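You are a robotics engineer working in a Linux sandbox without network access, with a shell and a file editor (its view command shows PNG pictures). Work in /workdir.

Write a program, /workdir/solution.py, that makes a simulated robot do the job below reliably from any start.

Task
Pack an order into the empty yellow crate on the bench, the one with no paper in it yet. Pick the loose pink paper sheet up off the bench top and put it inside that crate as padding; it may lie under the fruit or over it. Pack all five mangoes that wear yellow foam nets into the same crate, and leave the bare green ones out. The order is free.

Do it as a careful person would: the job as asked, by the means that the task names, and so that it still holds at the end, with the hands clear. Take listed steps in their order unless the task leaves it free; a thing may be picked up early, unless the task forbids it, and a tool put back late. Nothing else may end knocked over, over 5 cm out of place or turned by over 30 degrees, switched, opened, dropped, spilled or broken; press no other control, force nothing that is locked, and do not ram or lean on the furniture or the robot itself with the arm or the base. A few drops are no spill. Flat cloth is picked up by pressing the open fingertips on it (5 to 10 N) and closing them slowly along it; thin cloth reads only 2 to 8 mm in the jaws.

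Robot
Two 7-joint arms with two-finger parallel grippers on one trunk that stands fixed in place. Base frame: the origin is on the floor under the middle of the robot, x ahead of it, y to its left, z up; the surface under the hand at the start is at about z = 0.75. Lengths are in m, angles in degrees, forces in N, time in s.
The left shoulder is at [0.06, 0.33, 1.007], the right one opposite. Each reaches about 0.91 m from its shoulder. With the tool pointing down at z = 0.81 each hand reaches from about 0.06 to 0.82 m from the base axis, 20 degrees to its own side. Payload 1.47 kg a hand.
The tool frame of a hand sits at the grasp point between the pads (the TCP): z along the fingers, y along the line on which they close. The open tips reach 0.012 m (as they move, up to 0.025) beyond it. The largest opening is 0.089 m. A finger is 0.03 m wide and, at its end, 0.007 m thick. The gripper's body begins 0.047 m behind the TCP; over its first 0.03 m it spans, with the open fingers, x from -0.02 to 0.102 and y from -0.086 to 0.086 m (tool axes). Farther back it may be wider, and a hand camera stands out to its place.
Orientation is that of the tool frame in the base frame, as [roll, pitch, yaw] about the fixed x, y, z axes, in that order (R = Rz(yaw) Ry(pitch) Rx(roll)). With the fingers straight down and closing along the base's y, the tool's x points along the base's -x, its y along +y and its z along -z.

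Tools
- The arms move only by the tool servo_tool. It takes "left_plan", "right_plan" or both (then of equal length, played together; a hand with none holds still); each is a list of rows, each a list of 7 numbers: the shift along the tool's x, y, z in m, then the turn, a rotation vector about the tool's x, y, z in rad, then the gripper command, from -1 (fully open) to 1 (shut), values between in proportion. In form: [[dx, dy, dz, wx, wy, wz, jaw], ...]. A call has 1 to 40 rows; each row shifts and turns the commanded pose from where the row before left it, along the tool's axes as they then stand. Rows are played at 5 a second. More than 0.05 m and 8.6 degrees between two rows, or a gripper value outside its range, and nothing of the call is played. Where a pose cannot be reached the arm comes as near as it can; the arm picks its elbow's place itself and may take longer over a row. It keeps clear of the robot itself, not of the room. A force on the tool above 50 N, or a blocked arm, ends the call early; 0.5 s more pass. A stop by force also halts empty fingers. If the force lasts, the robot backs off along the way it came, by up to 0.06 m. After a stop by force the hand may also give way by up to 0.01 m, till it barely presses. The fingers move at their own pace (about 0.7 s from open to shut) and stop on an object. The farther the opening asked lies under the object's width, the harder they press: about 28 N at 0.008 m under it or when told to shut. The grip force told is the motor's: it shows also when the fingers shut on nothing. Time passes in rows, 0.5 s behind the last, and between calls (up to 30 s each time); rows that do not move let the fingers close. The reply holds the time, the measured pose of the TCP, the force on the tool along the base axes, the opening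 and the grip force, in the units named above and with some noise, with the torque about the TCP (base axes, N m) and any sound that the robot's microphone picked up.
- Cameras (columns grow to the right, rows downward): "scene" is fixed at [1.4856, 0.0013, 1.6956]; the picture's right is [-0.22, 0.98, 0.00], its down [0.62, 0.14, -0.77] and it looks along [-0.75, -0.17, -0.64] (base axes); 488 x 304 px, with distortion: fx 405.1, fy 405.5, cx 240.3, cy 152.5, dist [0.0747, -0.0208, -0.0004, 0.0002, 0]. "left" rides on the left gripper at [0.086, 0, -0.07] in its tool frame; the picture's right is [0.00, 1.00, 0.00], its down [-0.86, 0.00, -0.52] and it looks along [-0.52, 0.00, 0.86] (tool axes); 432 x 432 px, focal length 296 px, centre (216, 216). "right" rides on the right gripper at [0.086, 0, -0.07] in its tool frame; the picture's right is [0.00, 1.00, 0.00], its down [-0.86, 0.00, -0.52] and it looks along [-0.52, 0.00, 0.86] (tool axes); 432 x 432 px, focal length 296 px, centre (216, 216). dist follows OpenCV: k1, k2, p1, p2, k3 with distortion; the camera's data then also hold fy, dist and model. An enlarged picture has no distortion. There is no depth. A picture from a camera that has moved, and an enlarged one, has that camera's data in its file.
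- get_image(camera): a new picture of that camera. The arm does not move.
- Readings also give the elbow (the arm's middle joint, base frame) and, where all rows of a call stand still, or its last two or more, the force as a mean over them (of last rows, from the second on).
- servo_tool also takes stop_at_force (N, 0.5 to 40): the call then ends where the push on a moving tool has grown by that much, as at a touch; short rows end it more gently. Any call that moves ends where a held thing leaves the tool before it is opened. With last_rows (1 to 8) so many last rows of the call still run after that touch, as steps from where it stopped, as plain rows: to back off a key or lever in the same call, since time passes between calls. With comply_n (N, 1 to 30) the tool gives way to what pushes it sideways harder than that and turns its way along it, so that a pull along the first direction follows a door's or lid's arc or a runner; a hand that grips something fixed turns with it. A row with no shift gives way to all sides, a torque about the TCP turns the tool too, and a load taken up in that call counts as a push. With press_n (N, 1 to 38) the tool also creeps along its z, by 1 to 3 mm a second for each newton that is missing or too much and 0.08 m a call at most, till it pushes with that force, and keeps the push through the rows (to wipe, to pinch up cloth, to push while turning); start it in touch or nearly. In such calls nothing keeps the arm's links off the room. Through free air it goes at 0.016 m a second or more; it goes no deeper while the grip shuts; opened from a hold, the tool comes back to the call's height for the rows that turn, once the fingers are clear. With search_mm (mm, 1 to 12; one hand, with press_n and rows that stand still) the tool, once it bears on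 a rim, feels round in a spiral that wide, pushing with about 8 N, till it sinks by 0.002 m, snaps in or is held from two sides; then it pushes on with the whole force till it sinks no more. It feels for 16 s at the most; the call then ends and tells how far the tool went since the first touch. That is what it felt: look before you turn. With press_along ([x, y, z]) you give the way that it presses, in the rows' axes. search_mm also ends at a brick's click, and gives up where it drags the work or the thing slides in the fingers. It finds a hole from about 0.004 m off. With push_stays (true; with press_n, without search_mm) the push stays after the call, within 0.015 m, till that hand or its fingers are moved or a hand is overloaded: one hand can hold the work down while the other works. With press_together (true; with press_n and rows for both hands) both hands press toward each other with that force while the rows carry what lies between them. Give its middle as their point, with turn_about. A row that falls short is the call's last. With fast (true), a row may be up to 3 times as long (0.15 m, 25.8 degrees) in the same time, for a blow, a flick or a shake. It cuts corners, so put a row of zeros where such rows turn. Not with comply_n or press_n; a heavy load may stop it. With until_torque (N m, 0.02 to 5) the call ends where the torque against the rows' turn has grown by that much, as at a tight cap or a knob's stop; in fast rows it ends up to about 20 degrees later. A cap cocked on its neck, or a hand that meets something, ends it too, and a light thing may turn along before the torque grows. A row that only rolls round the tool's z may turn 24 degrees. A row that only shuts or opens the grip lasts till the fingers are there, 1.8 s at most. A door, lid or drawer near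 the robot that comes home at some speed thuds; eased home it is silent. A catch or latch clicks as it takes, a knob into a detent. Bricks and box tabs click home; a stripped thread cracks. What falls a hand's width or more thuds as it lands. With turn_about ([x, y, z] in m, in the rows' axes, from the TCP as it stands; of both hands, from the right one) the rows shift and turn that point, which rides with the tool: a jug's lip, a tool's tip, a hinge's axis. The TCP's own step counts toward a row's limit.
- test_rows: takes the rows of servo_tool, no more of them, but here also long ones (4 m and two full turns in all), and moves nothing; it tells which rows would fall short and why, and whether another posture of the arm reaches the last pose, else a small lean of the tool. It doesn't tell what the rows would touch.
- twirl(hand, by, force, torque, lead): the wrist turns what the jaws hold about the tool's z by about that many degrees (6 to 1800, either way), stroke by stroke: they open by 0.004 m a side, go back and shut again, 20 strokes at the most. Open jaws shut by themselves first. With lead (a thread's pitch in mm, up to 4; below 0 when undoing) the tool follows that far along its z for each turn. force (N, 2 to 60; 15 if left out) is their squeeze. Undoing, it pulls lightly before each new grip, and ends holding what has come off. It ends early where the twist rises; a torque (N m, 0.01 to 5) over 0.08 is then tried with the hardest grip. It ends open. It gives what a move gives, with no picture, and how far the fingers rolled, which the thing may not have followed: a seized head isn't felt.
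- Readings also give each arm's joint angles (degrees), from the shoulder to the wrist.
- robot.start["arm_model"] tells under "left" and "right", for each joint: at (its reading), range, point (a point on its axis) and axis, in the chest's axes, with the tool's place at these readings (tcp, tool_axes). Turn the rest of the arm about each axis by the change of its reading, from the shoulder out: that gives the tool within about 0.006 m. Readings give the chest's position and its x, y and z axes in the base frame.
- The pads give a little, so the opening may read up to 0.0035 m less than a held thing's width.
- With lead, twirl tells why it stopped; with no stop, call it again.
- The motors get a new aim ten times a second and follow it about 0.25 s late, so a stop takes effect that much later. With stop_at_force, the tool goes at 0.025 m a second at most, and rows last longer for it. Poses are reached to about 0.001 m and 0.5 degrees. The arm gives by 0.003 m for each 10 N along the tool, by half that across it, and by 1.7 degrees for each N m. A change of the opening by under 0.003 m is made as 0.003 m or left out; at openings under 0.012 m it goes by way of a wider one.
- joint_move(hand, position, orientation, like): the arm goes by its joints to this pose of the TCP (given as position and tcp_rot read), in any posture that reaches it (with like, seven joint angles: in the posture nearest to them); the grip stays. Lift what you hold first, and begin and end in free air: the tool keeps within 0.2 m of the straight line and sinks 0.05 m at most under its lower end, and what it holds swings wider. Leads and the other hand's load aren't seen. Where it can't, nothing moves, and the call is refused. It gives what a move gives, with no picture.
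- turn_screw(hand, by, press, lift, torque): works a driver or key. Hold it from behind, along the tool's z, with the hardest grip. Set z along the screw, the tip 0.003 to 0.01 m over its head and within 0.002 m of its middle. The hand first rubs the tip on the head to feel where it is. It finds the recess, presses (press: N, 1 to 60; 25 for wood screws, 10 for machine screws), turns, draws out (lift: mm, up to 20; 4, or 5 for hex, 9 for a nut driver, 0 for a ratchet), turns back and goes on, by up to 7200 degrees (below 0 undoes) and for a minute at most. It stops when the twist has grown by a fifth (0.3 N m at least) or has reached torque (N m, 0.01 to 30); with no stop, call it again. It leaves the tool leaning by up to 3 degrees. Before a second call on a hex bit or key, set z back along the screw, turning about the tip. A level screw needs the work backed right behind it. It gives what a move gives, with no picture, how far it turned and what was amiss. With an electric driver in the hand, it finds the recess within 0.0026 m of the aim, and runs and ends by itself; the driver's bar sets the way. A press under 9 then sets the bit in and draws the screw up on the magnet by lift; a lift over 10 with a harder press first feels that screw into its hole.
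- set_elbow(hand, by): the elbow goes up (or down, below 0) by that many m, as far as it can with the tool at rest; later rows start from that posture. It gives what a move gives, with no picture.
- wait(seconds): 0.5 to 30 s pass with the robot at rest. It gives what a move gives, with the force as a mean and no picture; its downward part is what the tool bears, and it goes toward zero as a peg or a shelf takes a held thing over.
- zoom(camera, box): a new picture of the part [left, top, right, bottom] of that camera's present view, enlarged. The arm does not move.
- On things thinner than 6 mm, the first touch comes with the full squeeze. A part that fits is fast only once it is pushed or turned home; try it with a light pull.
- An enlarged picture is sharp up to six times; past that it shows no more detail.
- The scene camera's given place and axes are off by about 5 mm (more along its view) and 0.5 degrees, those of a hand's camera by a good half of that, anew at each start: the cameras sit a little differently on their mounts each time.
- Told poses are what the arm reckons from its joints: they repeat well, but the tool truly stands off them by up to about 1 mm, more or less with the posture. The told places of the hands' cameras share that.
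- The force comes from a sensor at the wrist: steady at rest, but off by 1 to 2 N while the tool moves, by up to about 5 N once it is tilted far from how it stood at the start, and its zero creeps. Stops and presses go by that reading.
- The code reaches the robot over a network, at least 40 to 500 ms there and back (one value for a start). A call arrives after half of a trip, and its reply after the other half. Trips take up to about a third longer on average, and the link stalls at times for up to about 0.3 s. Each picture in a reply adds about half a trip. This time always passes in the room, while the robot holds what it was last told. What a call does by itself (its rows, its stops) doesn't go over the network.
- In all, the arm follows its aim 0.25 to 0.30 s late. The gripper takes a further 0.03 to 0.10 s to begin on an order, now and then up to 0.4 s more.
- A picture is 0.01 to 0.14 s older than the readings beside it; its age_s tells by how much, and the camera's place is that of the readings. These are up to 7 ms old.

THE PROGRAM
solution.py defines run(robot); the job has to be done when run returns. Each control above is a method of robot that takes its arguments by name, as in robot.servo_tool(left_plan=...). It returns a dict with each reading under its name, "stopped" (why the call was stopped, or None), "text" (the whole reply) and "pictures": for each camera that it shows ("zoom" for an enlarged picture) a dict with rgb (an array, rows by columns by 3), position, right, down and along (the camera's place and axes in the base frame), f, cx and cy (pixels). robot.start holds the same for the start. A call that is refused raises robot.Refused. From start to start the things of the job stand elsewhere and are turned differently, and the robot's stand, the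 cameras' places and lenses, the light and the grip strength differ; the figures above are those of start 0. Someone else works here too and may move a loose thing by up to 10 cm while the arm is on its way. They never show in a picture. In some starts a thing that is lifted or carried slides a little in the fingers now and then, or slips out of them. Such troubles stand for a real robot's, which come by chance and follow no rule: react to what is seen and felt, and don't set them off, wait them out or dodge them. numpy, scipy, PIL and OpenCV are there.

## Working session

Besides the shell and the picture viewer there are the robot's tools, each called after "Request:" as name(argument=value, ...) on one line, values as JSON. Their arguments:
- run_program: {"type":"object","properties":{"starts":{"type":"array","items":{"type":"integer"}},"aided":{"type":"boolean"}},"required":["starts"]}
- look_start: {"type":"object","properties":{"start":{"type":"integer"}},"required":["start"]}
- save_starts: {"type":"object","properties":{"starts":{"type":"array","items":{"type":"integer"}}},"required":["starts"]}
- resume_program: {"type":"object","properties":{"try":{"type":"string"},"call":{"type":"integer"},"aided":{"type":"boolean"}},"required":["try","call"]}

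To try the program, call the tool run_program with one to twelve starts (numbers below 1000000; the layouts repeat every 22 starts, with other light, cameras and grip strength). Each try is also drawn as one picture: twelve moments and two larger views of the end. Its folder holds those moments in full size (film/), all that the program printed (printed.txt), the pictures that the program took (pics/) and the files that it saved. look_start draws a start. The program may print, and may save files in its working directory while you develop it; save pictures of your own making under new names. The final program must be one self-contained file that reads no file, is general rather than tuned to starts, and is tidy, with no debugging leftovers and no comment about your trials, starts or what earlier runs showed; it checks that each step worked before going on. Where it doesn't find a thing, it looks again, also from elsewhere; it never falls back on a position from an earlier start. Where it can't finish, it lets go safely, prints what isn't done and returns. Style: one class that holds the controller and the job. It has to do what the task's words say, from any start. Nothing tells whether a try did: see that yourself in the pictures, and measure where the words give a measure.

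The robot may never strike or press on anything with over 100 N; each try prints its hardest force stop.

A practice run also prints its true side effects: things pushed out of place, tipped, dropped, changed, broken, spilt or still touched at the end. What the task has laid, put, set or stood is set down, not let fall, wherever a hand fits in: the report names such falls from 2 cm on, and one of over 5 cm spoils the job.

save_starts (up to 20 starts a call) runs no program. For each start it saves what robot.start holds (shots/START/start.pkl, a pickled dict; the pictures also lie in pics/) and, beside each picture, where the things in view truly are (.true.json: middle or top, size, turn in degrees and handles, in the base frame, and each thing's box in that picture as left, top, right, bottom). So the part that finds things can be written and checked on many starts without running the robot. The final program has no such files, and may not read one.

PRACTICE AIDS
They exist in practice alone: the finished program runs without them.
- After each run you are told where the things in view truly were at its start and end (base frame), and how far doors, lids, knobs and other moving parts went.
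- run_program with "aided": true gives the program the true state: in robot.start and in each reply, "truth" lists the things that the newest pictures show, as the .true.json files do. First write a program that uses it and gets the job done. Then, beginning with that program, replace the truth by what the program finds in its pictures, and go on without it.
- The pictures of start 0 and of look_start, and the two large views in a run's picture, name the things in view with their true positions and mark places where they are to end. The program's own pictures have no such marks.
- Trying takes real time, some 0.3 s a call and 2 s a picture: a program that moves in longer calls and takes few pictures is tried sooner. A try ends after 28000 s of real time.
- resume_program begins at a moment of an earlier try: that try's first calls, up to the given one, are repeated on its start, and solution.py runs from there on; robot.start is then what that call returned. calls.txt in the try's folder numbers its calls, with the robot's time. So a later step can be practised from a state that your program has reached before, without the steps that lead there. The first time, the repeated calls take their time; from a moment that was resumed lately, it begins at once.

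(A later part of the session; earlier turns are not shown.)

Request:
run_program(starts=[70004,777789,314162,500019,250012,707107,831188,141423,173214,618033,964842,555562])

```text
start 70004: the program ran to its end; ended at 327 s after 165 calls; force stops 0; side effects: none; picture: runs/020_start70004/film.png
truly, at the start (base frame, m): pink paper sheet middle [0.44, -0.1, 0.751], its own corners [[0.286, 0.122, 0.75], [0.294, -0.328, 0.75], [0.594, -0.322, 0.75], [0.586, 0.127, 0.75]], 100% lying open; crate marked MEDIUM middle [0.8, -0.1, 0.825], turned -90.0 degrees; sleeved mango middle [0.337, 0.346, 0.782], turned -163.0 degrees; sleeved mango middle [0.442, 0.193, 0.781], turned -1.0 degrees; sleeved mango middle [0.594, 0.277, 0.782], turned -92.0 degrees; sleeved mango middle [0.548, -0.507, 0.782], turned -28.0 degrees; sleeved mango middle [0.58, -0.74, 0.779], turned 154.0 degrees
truly, at the end (base frame, m): pink paper sheet middle [0.779, -0.103, 0.771], its own corners [[0.645, 0.119, 0.785], [0.664, -0.325, 0.797], [0.932, -0.313, 0.797], [0.88, 0.12, 0.782]], 88% lying open; crate marked MEDIUM middle [0.8, -0.1, 0.825], turned -90.0 degrees; sleeved mango middle [0.855, 0.044, 0.791], turned 135.0 degrees; sleeved mango middle [0.762, -0.062, 0.789], turned -49.0 degrees; sleeved mango middle [0.743, 0.051, 0.791], turned -47.0 degrees; sleeved mango middle [0.84, -0.229, 0.791], turned 21.0 degrees; sleeved mango middle [0.736, -0.184, 0.788], turned -157.0 degrees
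truly, parts that move: fruit scale tare button slides from 0 (shut) to 2 (open) mm: -0 at the start, -0 to -0 on the way, -0 at the end
The order is packed.

start 777789: the program ran to its end; ended at 460 s after 203 calls; force stops 0; side effects: none; picture: runs/020_start777789/film.png
truly, at the start (base frame, m): pink paper sheet middle [0.44, -0.15, 0.751], its own corners [[0.286, 0.072, 0.75], [0.294, -0.378, 0.75], [0.594, -0.372, 0.75], [0.586, 0.078, 0.75]], 100% lying open; crate marked MEDIUM middle [0.8, -0.15, 0.825], turned -90.0 degrees; sleeved mango middle [0.397, 0.268, 0.782], turned 0.0 degrees; sleeved mango middle [0.389, 0.172, 0.781], turned 7.0 degrees; sleeved mango middle [0.766, 0.217, 0.782], turned -5.0 degrees; sleeved mango middle [0.288, -0.545, 0.782], turned -75.0 degrees; sleeved mango middle [0.54, -0.568, 0.779], turned 164.0 degrees
truly, at the end (base frame, m): pink paper sheet middle [0.798, -0.16, 0.772], its own corners [[0.666, 0.007, 0.861], [0.819, -0.267, 0.761], [0.924, -0.368, 0.798], [0.887, 0.063, 0.823]], 75% lying open; crate marked MEDIUM middle [0.8, -0.15, 0.825], turned -90.0 degrees; sleeved mango middle [0.764, -0.088, 0.791], turned -51.0 degrees; sleeved mango middle [0.724, -0.279, 0.789], turned -22.0 degrees; sleeved mango middle [0.812, 0.001, 0.79], turned -35.0 degrees; sleeved mango middle [0.738, -0.179, 0.79], turned 0.0 degrees; sleeved mango middle [0.864, -0.281, 0.788], turned 157.0 degrees
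The order is packed.

start 314162: the program ran to its end; ended at 378 s after 187 calls; force stops 0; side effects: none; picture: runs/020_start314162/film.png
truly, at the start (base frame, m): pink paper sheet middle [0.44, -0.15, 0.751], its own corners [[0.286, 0.072, 0.75], [0.294, -0.378, 0.75], [0.594, -0.372, 0.75], [0.586, 0.078, 0.75]], 100% lying open; crate marked MEDIUM middle [0.8, -0.15, 0.825], turned -90.0 degrees; sleeved mango middle [0.465, 0.31, 0.782], turned 0.0 degrees; sleeved mango middle [0.412, 0.162, 0.781], turned 175.0 degrees; sleeved mango middle [0.814, 0.259, 0.782], turned 8.0 degrees; sleeved mango middle [0.353, -0.477, 0.782], turned -165.0 degrees; sleeved mango middle [0.46, -0.634, 0.779], turned -83.0 degrees
truly, at the end (base frame, m): pink paper sheet middle [0.788, -0.147, 0.77], its own corners [[0.656, 0.055, 0.823], [0.701, -0.376, 0.788], [0.943, -0.35, 0.771], [0.853, 0.079, 0.798]], 80% lying open; crate marked MEDIUM middle [0.8, -0.15, 0.825], turned -90.0 degrees; sleeved mango middle [0.734, -0.271, 0.79], turned 20.0 degrees; sleeved mango middle [0.801, 0.027, 0.789], turned 142.0 degrees; sleeved mango middle [0.764, -0.091, 0.79], turned -66.0 degrees; sleeved mango middle [0.872, -0.184, 0.79], turned -180.0 degrees; sleeved mango middle [0.872, -0.303, 0.788], turned 19.0 degrees
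truly, parts that move: spray bottle trigger turns from 0 (shut) to 20 (open) degrees: -0 at the start, -0 to -0 on the way, -0 at the end
The order is packed.

start 500019: the program ran to its end; ended at 326 s after 163 calls; force stops 0; side effects: none; picture: runs/020_start500019/film.png
truly, at the start (base frame, m): pink paper sheet middle [0.39, -0.1, 0.751], its own corners [[0.236, 0.122, 0.75], [0.244, -0.328, 0.75], [0.544, -0.322, 0.75], [0.536, 0.127, 0.75]], 100% lying open; crate marked MEDIUM middle [0.75, -0.1, 0.825], turned -90.0 degrees; sleeved mango middle [0.396, 0.334, 0.782], turned 68.0 degrees; sleeved mango middle [0.374, 0.187, 0.781], turned -5.0 degrees; sleeved mango middle [0.794, 0.323, 0.782], turned -161.0 degrees; sleeved mango middle [0.448, -0.449, 0.782], turned -24.0 degrees; sleeved mango middle [0.283, -0.645, 0.779], turned -1.0 degrees
truly, at the end (base frame, m): pink paper sheet middle [0.766, -0.098, 0.768], its own corners [[0.629, 0.123, 0.758], [0.636, -0.315, 0.793], [0.897, -0.302, 0.821], [0.897, 0.124, 0.758]], 88% lying open; crate marked MEDIUM middle [0.75, -0.1, 0.825], turned -90.0 degrees; sleeved mango middle [0.823, 0.022, 0.79], turned -24.0 degrees; sleeved mango middle [0.683, 0.039, 0.789], turned -45.0 degrees; sleeved mango middle [0.705, -0.104, 0.79], turned 159.0 degrees; sleeved mango middle [0.799, -0.218, 0.79], turned 19.0 degrees; sleeved mango middle [0.668, -0.232, 0.788], turned 44.0 degrees
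truly, parts that move: spray bottle trigger turns from 0 (shut) to 20 (open) degrees: -0 at the start, -0 to -0 on the way, -0 at the end
The order is packed.

start 250012: the program ran to its end; ended at 486 s after 208 calls; force stops 0; side effects: none; picture: runs/020_start250012/film.png
truly, at the start (base frame, m): pink paper sheet middle [0.44, -0.1, 0.751], its own corners [[0.286, 0.122, 0.75], [0.294, -0.328, 0.75], [0.594, -0.322, 0.75], [0.586, 0.127, 0.75]], 100% lying open; crate marked MEDIUM middle [0.8, -0.1, 0.825], turned -90.0 degrees; sleeved mango middle [0.383, 0.332, 0.782], turned 52.0 degrees; sleeved mango middle [0.387, 0.197, 0.781], turned 172.0 degrees; sleeved mango middle [0.732, 0.329, 0.782], turned -89.0 degrees; sleeved mango middle [0.524, -0.431, 0.782], turned 179.0 degrees; sleeved mango middle [0.344, -0.668, 0.779], turned 118.0 degrees
truly, at the end (base frame, m): pink paper sheet middle [0.777, -0.104, 0.768], its own corners [[0.695, 0.135, 0.769], [0.645, -0.276, 0.835], [0.83, -0.337, 0.799], [0.945, 0.084, 0.764]], 77% lying open; crate marked MEDIUM middle [0.8, -0.1, 0.825], turned -90.0 degrees; sleeved mango middle [0.727, -0.086, 0.791], turned 20.0 degrees; sleeved mango middle [0.747, 0.032, 0.789], turned 126.0 degrees; sleeved mango middle [0.845, -0.124, 0.79], turned 3.0 degrees; sleeved mango middle [0.871, -0.217, 0.79], turned -158.0 degrees; sleeved mango middle [0.732, -0.209, 0.788], turned -162.0 degrees
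The order is packed.

start 707107: the program ran to its end; ended at 409 s after 210 calls; force stops 0; side effects: none; picture: runs/020_start707107/film.png
truly, at the start (base frame, m): pink paper sheet middle [0.39, -0.1, 0.751], its own corners [[0.236, 0.122, 0.75], [0.244, -0.328, 0.75], [0.544, -0.322, 0.75], [0.536, 0.127, 0.75]], 100% lying open; crate marked MEDIUM middle [0.793, -0.123, 0.825], turned -89.0 degrees; sleeved mango middle [0.336, 0.338, 0.782], turned -146.0 degrees; sleeved mango middle [0.368, 0.198, 0.781], turned 0.0 degrees; sleeved mango middle [0.671, 0.247, 0.782], turned 96.0 degrees; sleeved mango middle [0.426, -0.534, 0.782], turned -87.0 degrees; sleeved mango middle [0.399, -0.747, 0.779], turned -102.0 degrees
truly, at the end (base frame, m): pink paper sheet middle [0.777, -0.123, 0.775], its own corners [[0.633, 0.07, 0.799], [0.687, -0.349, 0.761], [0.908, -0.333, 0.763], [0.884, 0.102, 0.832]], 75% lying open; crate marked MEDIUM middle [0.793, -0.123, 0.825], turned -89.0 degrees; sleeved mango middle [0.722, -0.004, 0.792], turned 132.0 degrees; sleeved mango middle [0.724, -0.217, 0.789], turned 20.0 degrees; sleeved mango middle [0.727, -0.121, 0.79], turned 159.0 degrees; sleeved mango middle [0.872, -0.21, 0.793], turned 21.0 degrees; sleeved mango middle [0.825, -0.293, 0.788], turned -22.0 degrees
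truly, parts that move: spray bottle trigger turns from 0 (shut) to 20 (open) degrees: -0 at the start, -0 to -0 on the way, -0 at the end; fruit scale tare button slides from 0 (shut) to 2 (open) mm: -0 at the start, -0 to -0 on the way, -0 at the end
The order is packed.

start 831188: the program ran to its end; ended at 347 s after 169 calls; force stops 0; side effects: none; picture: runs/020_start831188/film.png
truly, at the start (base frame, m): pink paper sheet middle [0.39, -0.1, 0.751], its own corners [[0.236, 0.122, 0.75], [0.244, -0.328, 0.75], [0.544, -0.322, 0.75], [0.536, 0.127, 0.75]], 100% lying open; crate marked MEDIUM middle [0.755, -0.086, 0.825], turned -92.0 degrees; sleeved mango middle [0.327, 0.345, 0.782], turned -98.0 degrees; sleeved mango middle [0.481, 0.325, 0.781], turned -65.0 degrees; sleeved mango middle [0.792, 0.298, 0.782], turned -127.0 degrees; sleeved mango middle [0.29, -0.479, 0.782], turned 176.0 degrees; sleeved mango middle [0.356, -0.604, 0.779], turned 18.0 degrees
truly, at the end (base frame, m): pink paper sheet middle [0.764, -0.072, 0.77], its own corners [[0.65, 0.151, 0.773], [0.757, -0.198, 0.824], [0.892, -0.293, 0.778], [0.862, 0.144, 0.758]], 74% lying open; crate marked MEDIUM middle [0.755, -0.086, 0.825], turned -92.0 degrees; sleeved mango middle [0.698, 0.035, 0.791], turned 129.0 degrees; sleeved mango middle [0.697, -0.071, 0.789], turned -42.0 degrees; sleeved mango middle [0.835, 0.051, 0.79], turned 157.0 degrees; sleeved mango middle [0.696, -0.171, 0.794], turned -164.0 degrees; sleeved mango middle [0.803, -0.205, 0.793], turned 21.0 degrees
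truly, parts that move: spray bottle trigger turns from 0 (shut) to 20 (open) degrees: -0 at the start, -0 to -0 on the way, -0 at the end
The order is packed.

start 141423: the program ran to its end; ended at 331 s after 164 calls; force stops 0; side effects: none; picture: runs/020_start141423/film.png
truly, at the start (base frame, m): pink paper sheet middle [0.39, -0.05, 0.751], its own corners [[0.236, 0.172, 0.75], [0.244, -0.278, 0.75], [0.544, -0.272, 0.75], [0.536, 0.177, 0.75]], 100% lying open; crate marked MEDIUM middle [0.75, -0.05, 0.825], turned -90.0 degrees; sleeved mango middle [0.322, 0.369, 0.782], turned -25.0 degrees; sleeved mango middle [0.365, 0.222, 0.781], turned 5.0 degrees; sleeved mango middle [0.597, 0.337, 0.782], turned 127.0 degrees; sleeved mango middle [0.563, -0.439, 0.782], turned 90.0 degrees; sleeved mango middle [0.369, -0.483, 0.779], turned -103.0 degrees
truly, at the end (base frame, m): pink paper sheet middle [0.76, -0.056, 0.768], its own corners [[0.646, 0.174, 0.76], [0.614, -0.257, 0.811], [0.886, -0.285, 0.765], [0.896, 0.161, 0.758]], 87% lying open; crate marked MEDIUM middle [0.75, -0.05, 0.825], turned -90.0 degrees; sleeved mango middle [0.825, 0.068, 0.791], turned -22.0 degrees; sleeved mango middle [0.686, 0.098, 0.789], turned -46.0 degrees; sleeved mango middle [0.69, -0.025, 0.79], turned 136.0 degrees; sleeved mango middle [0.681, -0.137, 0.79], turned -157.0 degrees; sleeved mango middle [0.793, -0.178, 0.792], turned 17.0 degrees
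The order is packed.

start 173214: the program ran to its end; ended at 390 s after 189 calls; force stops 0; side effects: none; picture: runs/020_start173214/film.png
truly, at the start (base frame, m): pink paper sheet middle [0.44, -0.15, 0.751], its own corners [[0.286, 0.072, 0.75], [0.294, -0.378, 0.75], [0.594, -0.372, 0.75], [0.586, 0.078, 0.75]], 100% lying open; crate marked MEDIUM middle [0.8, -0.15, 0.825], turned -90.0 degrees; sleeved mango middle [0.639, 0.317, 0.782], turned 1.0 degrees; sleeved mango middle [0.418, 0.148, 0.781], turned 0.0 degrees; sleeved mango middle [0.813, 0.217, 0.782], turned 14.0 degrees; sleeved mango middle [0.311, -0.446, 0.782], turned 166.0 degrees; sleeved mango middle [0.491, -0.626, 0.779], turned 143.0 degrees
truly, at the end (base frame, m): pink paper sheet middle [0.799, -0.147, 0.768], its own corners [[0.713, 0.07, 0.812], [0.686, -0.356, 0.786], [0.932, -0.368, 0.773], [0.888, 0.078, 0.8]], 77% lying open; crate marked MEDIUM middle [0.8, -0.15, 0.825], turned -90.0 degrees; sleeved mango middle [0.8, 0.016, 0.792], turned -40.0 degrees; sleeved mango middle [0.761, -0.076, 0.791], turned -50.0 degrees; sleeved mango middle [0.866, -0.242, 0.792], turned 21.0 degrees; sleeved mango middle [0.749, -0.174, 0.796], turned -180.0 degrees; sleeved mango middle [0.733, -0.295, 0.788], turned 128.0 degrees
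truly, parts that move: spray bottle trigger turns from 0 (shut) to 20 (open) degrees: -0 at the start, -0 to -0 on the way, -0 at the end
The order is packed.

start 618033: the program ran to its end; ended at 324 s after 166 calls; force stops 0; side effects: none; picture: runs/020_start618033/film.png
truly, at the start (base frame, m): pink paper sheet middle [0.39, -0.15, 0.751], its own corners [[0.236, 0.072, 0.75], [0.244, -0.378, 0.75], [0.544, -0.372, 0.75], [0.536, 0.078, 0.75]], 100% lying open; crate marked MEDIUM middle [0.777, -0.116, 0.825], turned -91.0 degrees; sleeved mango middle [0.384, 0.297, 0.782], turned -177.0 degrees; sleeved mango middle [0.463, 0.175, 0.781], turned 4.0 degrees; sleeved mango middle [0.655, 0.221, 0.782], turned -171.0 degrees; sleeved mango middle [0.431, -0.481, 0.782], turned 42.0 degrees; sleeved mango middle [0.256, -0.605, 0.779], turned -51.0 degrees
truly, at the end (base frame, m): pink paper sheet middle [0.806, -0.098, 0.78], its own corners [[0.624, 0.07, 0.797], [0.744, -0.336, 0.825], [0.929, -0.253, 0.898], [0.89, 0.119, 0.804]], 84% lying open; crate marked MEDIUM middle [0.777, -0.116, 0.825], turned -91.0 degrees; sleeved mango middle [0.807, 0.054, 0.791], turned 147.0 degrees; sleeved mango middle [0.701, 0.011, 0.789], turned -24.0 degrees; sleeved mango middle [0.72, -0.101, 0.791], turned 135.0 degrees; sleeved mango middle [0.708, -0.237, 0.79], turned 22.0 degrees; sleeved mango middle [0.837, -0.078, 0.788], turned -2.0 degrees
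truly, parts that move: spray bottle trigger turns from 0 (shut) to 20 (open) degrees: -0 at the start, -0 to -0 on the way, -0 at the end
The order is packed.

start 964842: the program ran to its end; ended at 388 s after 189 calls; force stops 0; side effects: none; picture: runs/020_start964842/film.png
truly, at the start (base frame, m): pink paper sheet middle [0.39, -0.1, 0.751], its own corners [[0.236, 0.122, 0.75], [0.244, -0.328, 0.75], [0.544, -0.322, 0.75], [0.536, 0.127, 0.75]], 100% lying open; crate marked MEDIUM middle [0.801, -0.106, 0.825], turned 85.0 degrees; sleeved mango middle [0.284, 0.341, 0.782], turned -29.0 degrees; sleeved mango middle [0.327, 0.199, 0.781], turned 164.0 degrees; sleeved mango middle [0.523, 0.3, 0.782], turned -93.0 degrees; sleeved mango middle [0.583, -0.498, 0.782], turned 93.0 degrees; sleeved mango middle [0.279, -0.68, 0.779], turned 30.0 degrees
truly, at the end (base frame, m): pink paper sheet middle [0.78, -0.111, 0.776], its own corners [[0.681, 0.127, 0.799], [0.631, -0.317, 0.791], [0.842, -0.269, 0.853], [0.874, 0.068, 0.867]], 80% lying open; crate marked MEDIUM middle [0.801, -0.106, 0.825], turned 85.0 degrees; sleeved mango middle [0.85, -0.201, 0.791], turned 18.0 degrees; sleeved mango middle [0.757, -0.051, 0.789], turned 126.0 degrees; sleeved mango middle [0.795, 0.06, 0.79], turned 15.0 degrees; sleeved mango middle [0.716, -0.256, 0.79], turned 151.0 degrees; sleeved mango middle [0.726, -0.159, 0.788], turned 17.0 degrees
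truly, parts that move: spray bottle trigger turns from 0 (shut) to 20 (open) degrees: -0 at the start, -0 to -0 on the way, -0 at the end
The order is packed.

start 555562: the program ran to its end; ended at 393 s after 180 calls; force stops 0; side effects: none; picture: runs/020_start555562/film.png
truly, at the start (base frame, m): pink paper sheet middle [0.39, 0.1, 0.751], its own corners [[0.236, 0.322, 0.75], [0.244, -0.128, 0.75], [0.544, -0.122, 0.75], [0.536, 0.327, 0.75]], 100% lying open; crate marked MEDIUM middle [0.78, 0.088, 0.825], turned 86.0 degrees; sleeved mango middle [0.358, 0.546, 0.782], turned 178.0 degrees; sleeved mango middle [0.341, 0.399, 0.781], turned 152.0 degrees; sleeved mango middle [0.751, 0.484, 0.782], turned 69.0 degrees; sleeved mango middle [0.36, -0.24, 0.782], turned -12.0 degrees; sleeved mango middle [0.323, -0.571, 0.779], turned 114.0 degrees
truly, at the end (base frame, m): pink paper sheet middle [0.791, 0.087, 0.768], its own corners [[0.689, 0.317, 0.761], [0.677, -0.133, 0.761], [0.897, -0.132, 0.81], [0.927, 0.294, 0.802]], 77% lying open; crate marked MEDIUM middle [0.78, 0.088, 0.825], turned 86.0 degrees; sleeved mango middle [0.726, 0.181, 0.791], turned 152.0 degrees; sleeved mango middle [0.714, 0.063, 0.789], turned 152.0 degrees; sleeved mango middle [0.841, 0.185, 0.79], turned -29.0 degrees; sleeved mango middle [0.708, -0.04, 0.79], turned -51.0 degrees; sleeved mango middle [0.835, -0.033, 0.788], turned -164.0 degrees
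truly, parts that move: fruit scale tare button slides from 0 (shut) to 2 (open) mm: -0 at the start, -0 to -0 on the way, -0 at the end; spray bottle trigger turns from 0 (shut) to 20 (open) degrees: -0 at the start, -0 to -0 on the way, -0 at the end
The order is packed.
```

```bash
cd /workdir && python3 - <<'E'
import glob,cv2,numpy as np
ims=[]
for s in [70004,777789,314162,500019,250012,707107,831188,141423,173214,618033,964842,555562]:
    f=sorted(glob.glob(f'runs/020_start{s}/film/11_*'))[0]
    im=cv2.resize(cv2.imread(f),(520,325),interpolation=cv2.INTER_AREA)
    cv2.putText(im,str(s),(4,20),0,0.7,(255,255,255),2,cv2.LINE_AA); ims.append(im)
cv2.imwrite('dev/ends020.png',np.vstack([np.hstack(ims[k:k+3]) for k in (0,3,6,9)]))
E
cmp solution.py dev/final.py && cmp solution.py runs/020_start618033/solution.py && echo same; cat runs/020_start*/printed.txt | sort | uniq -c
```

```text
same
     12 The order is packed.
```

View /workdir/dev/ends020.png

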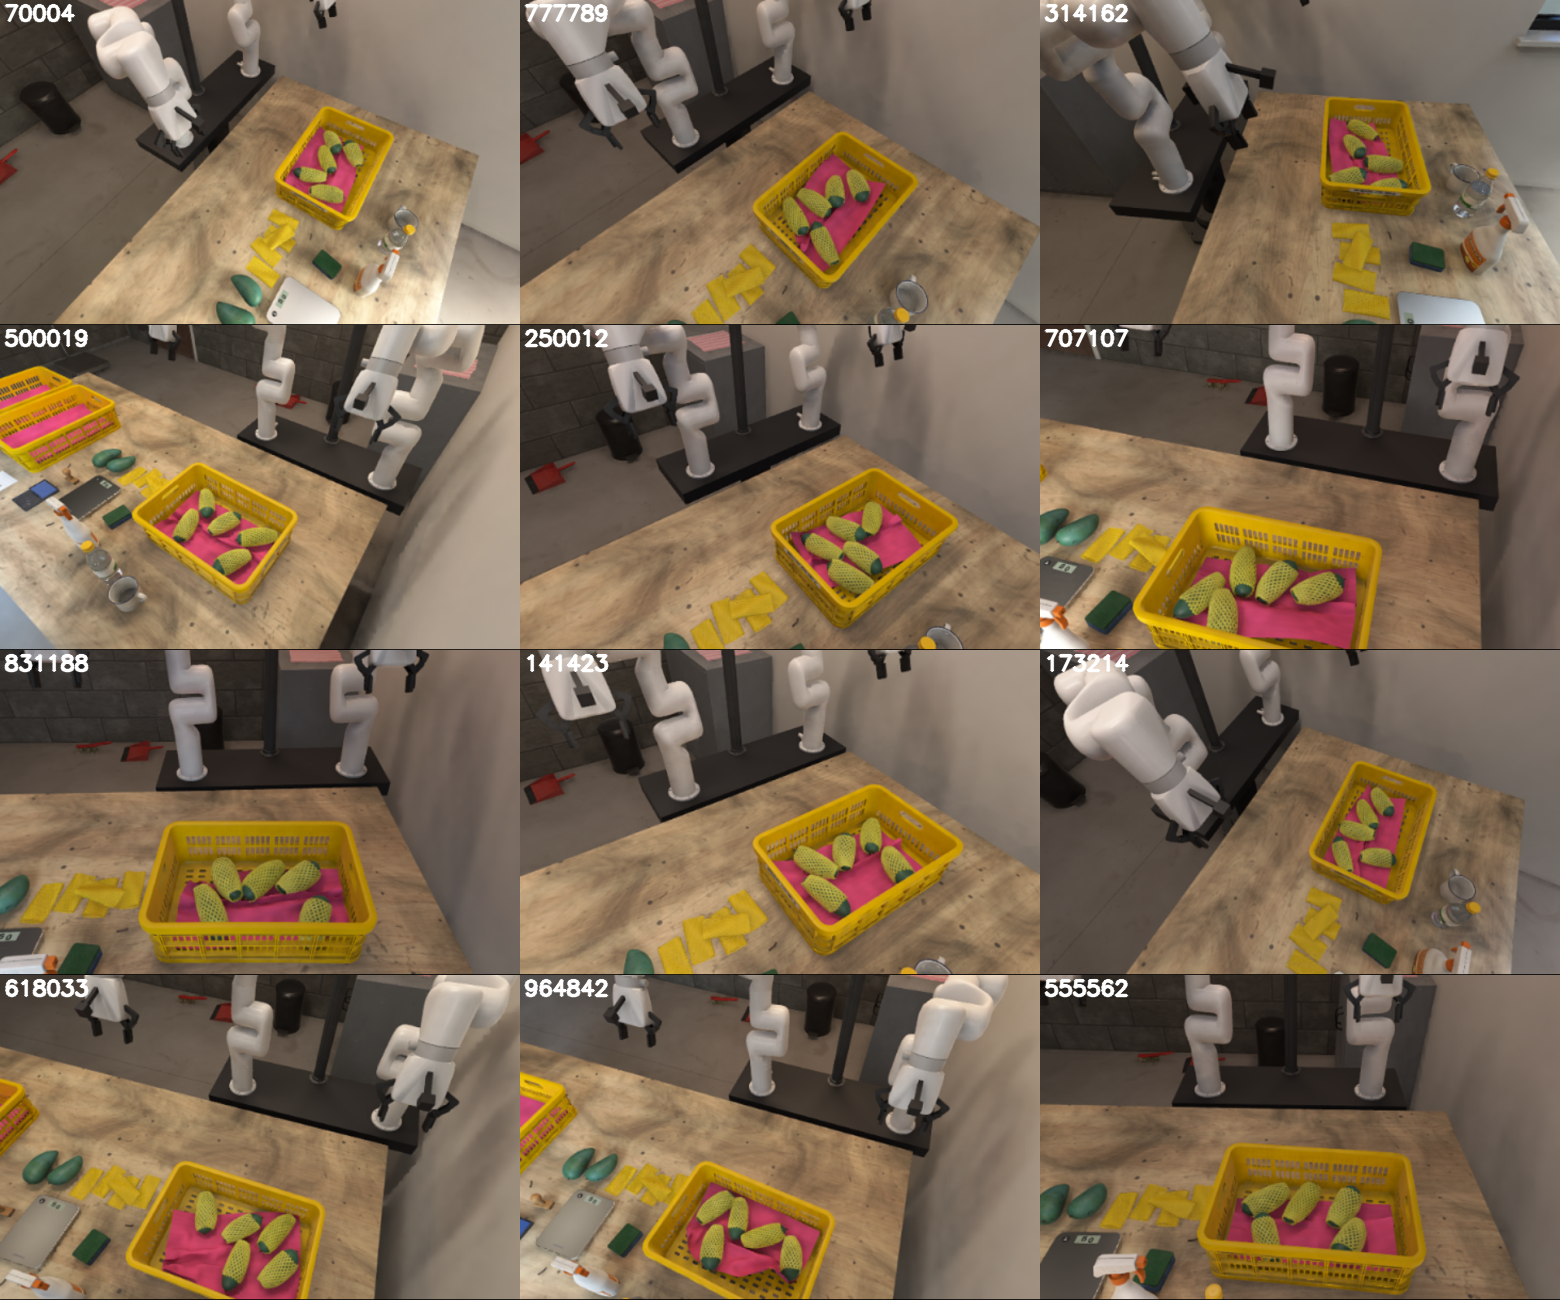

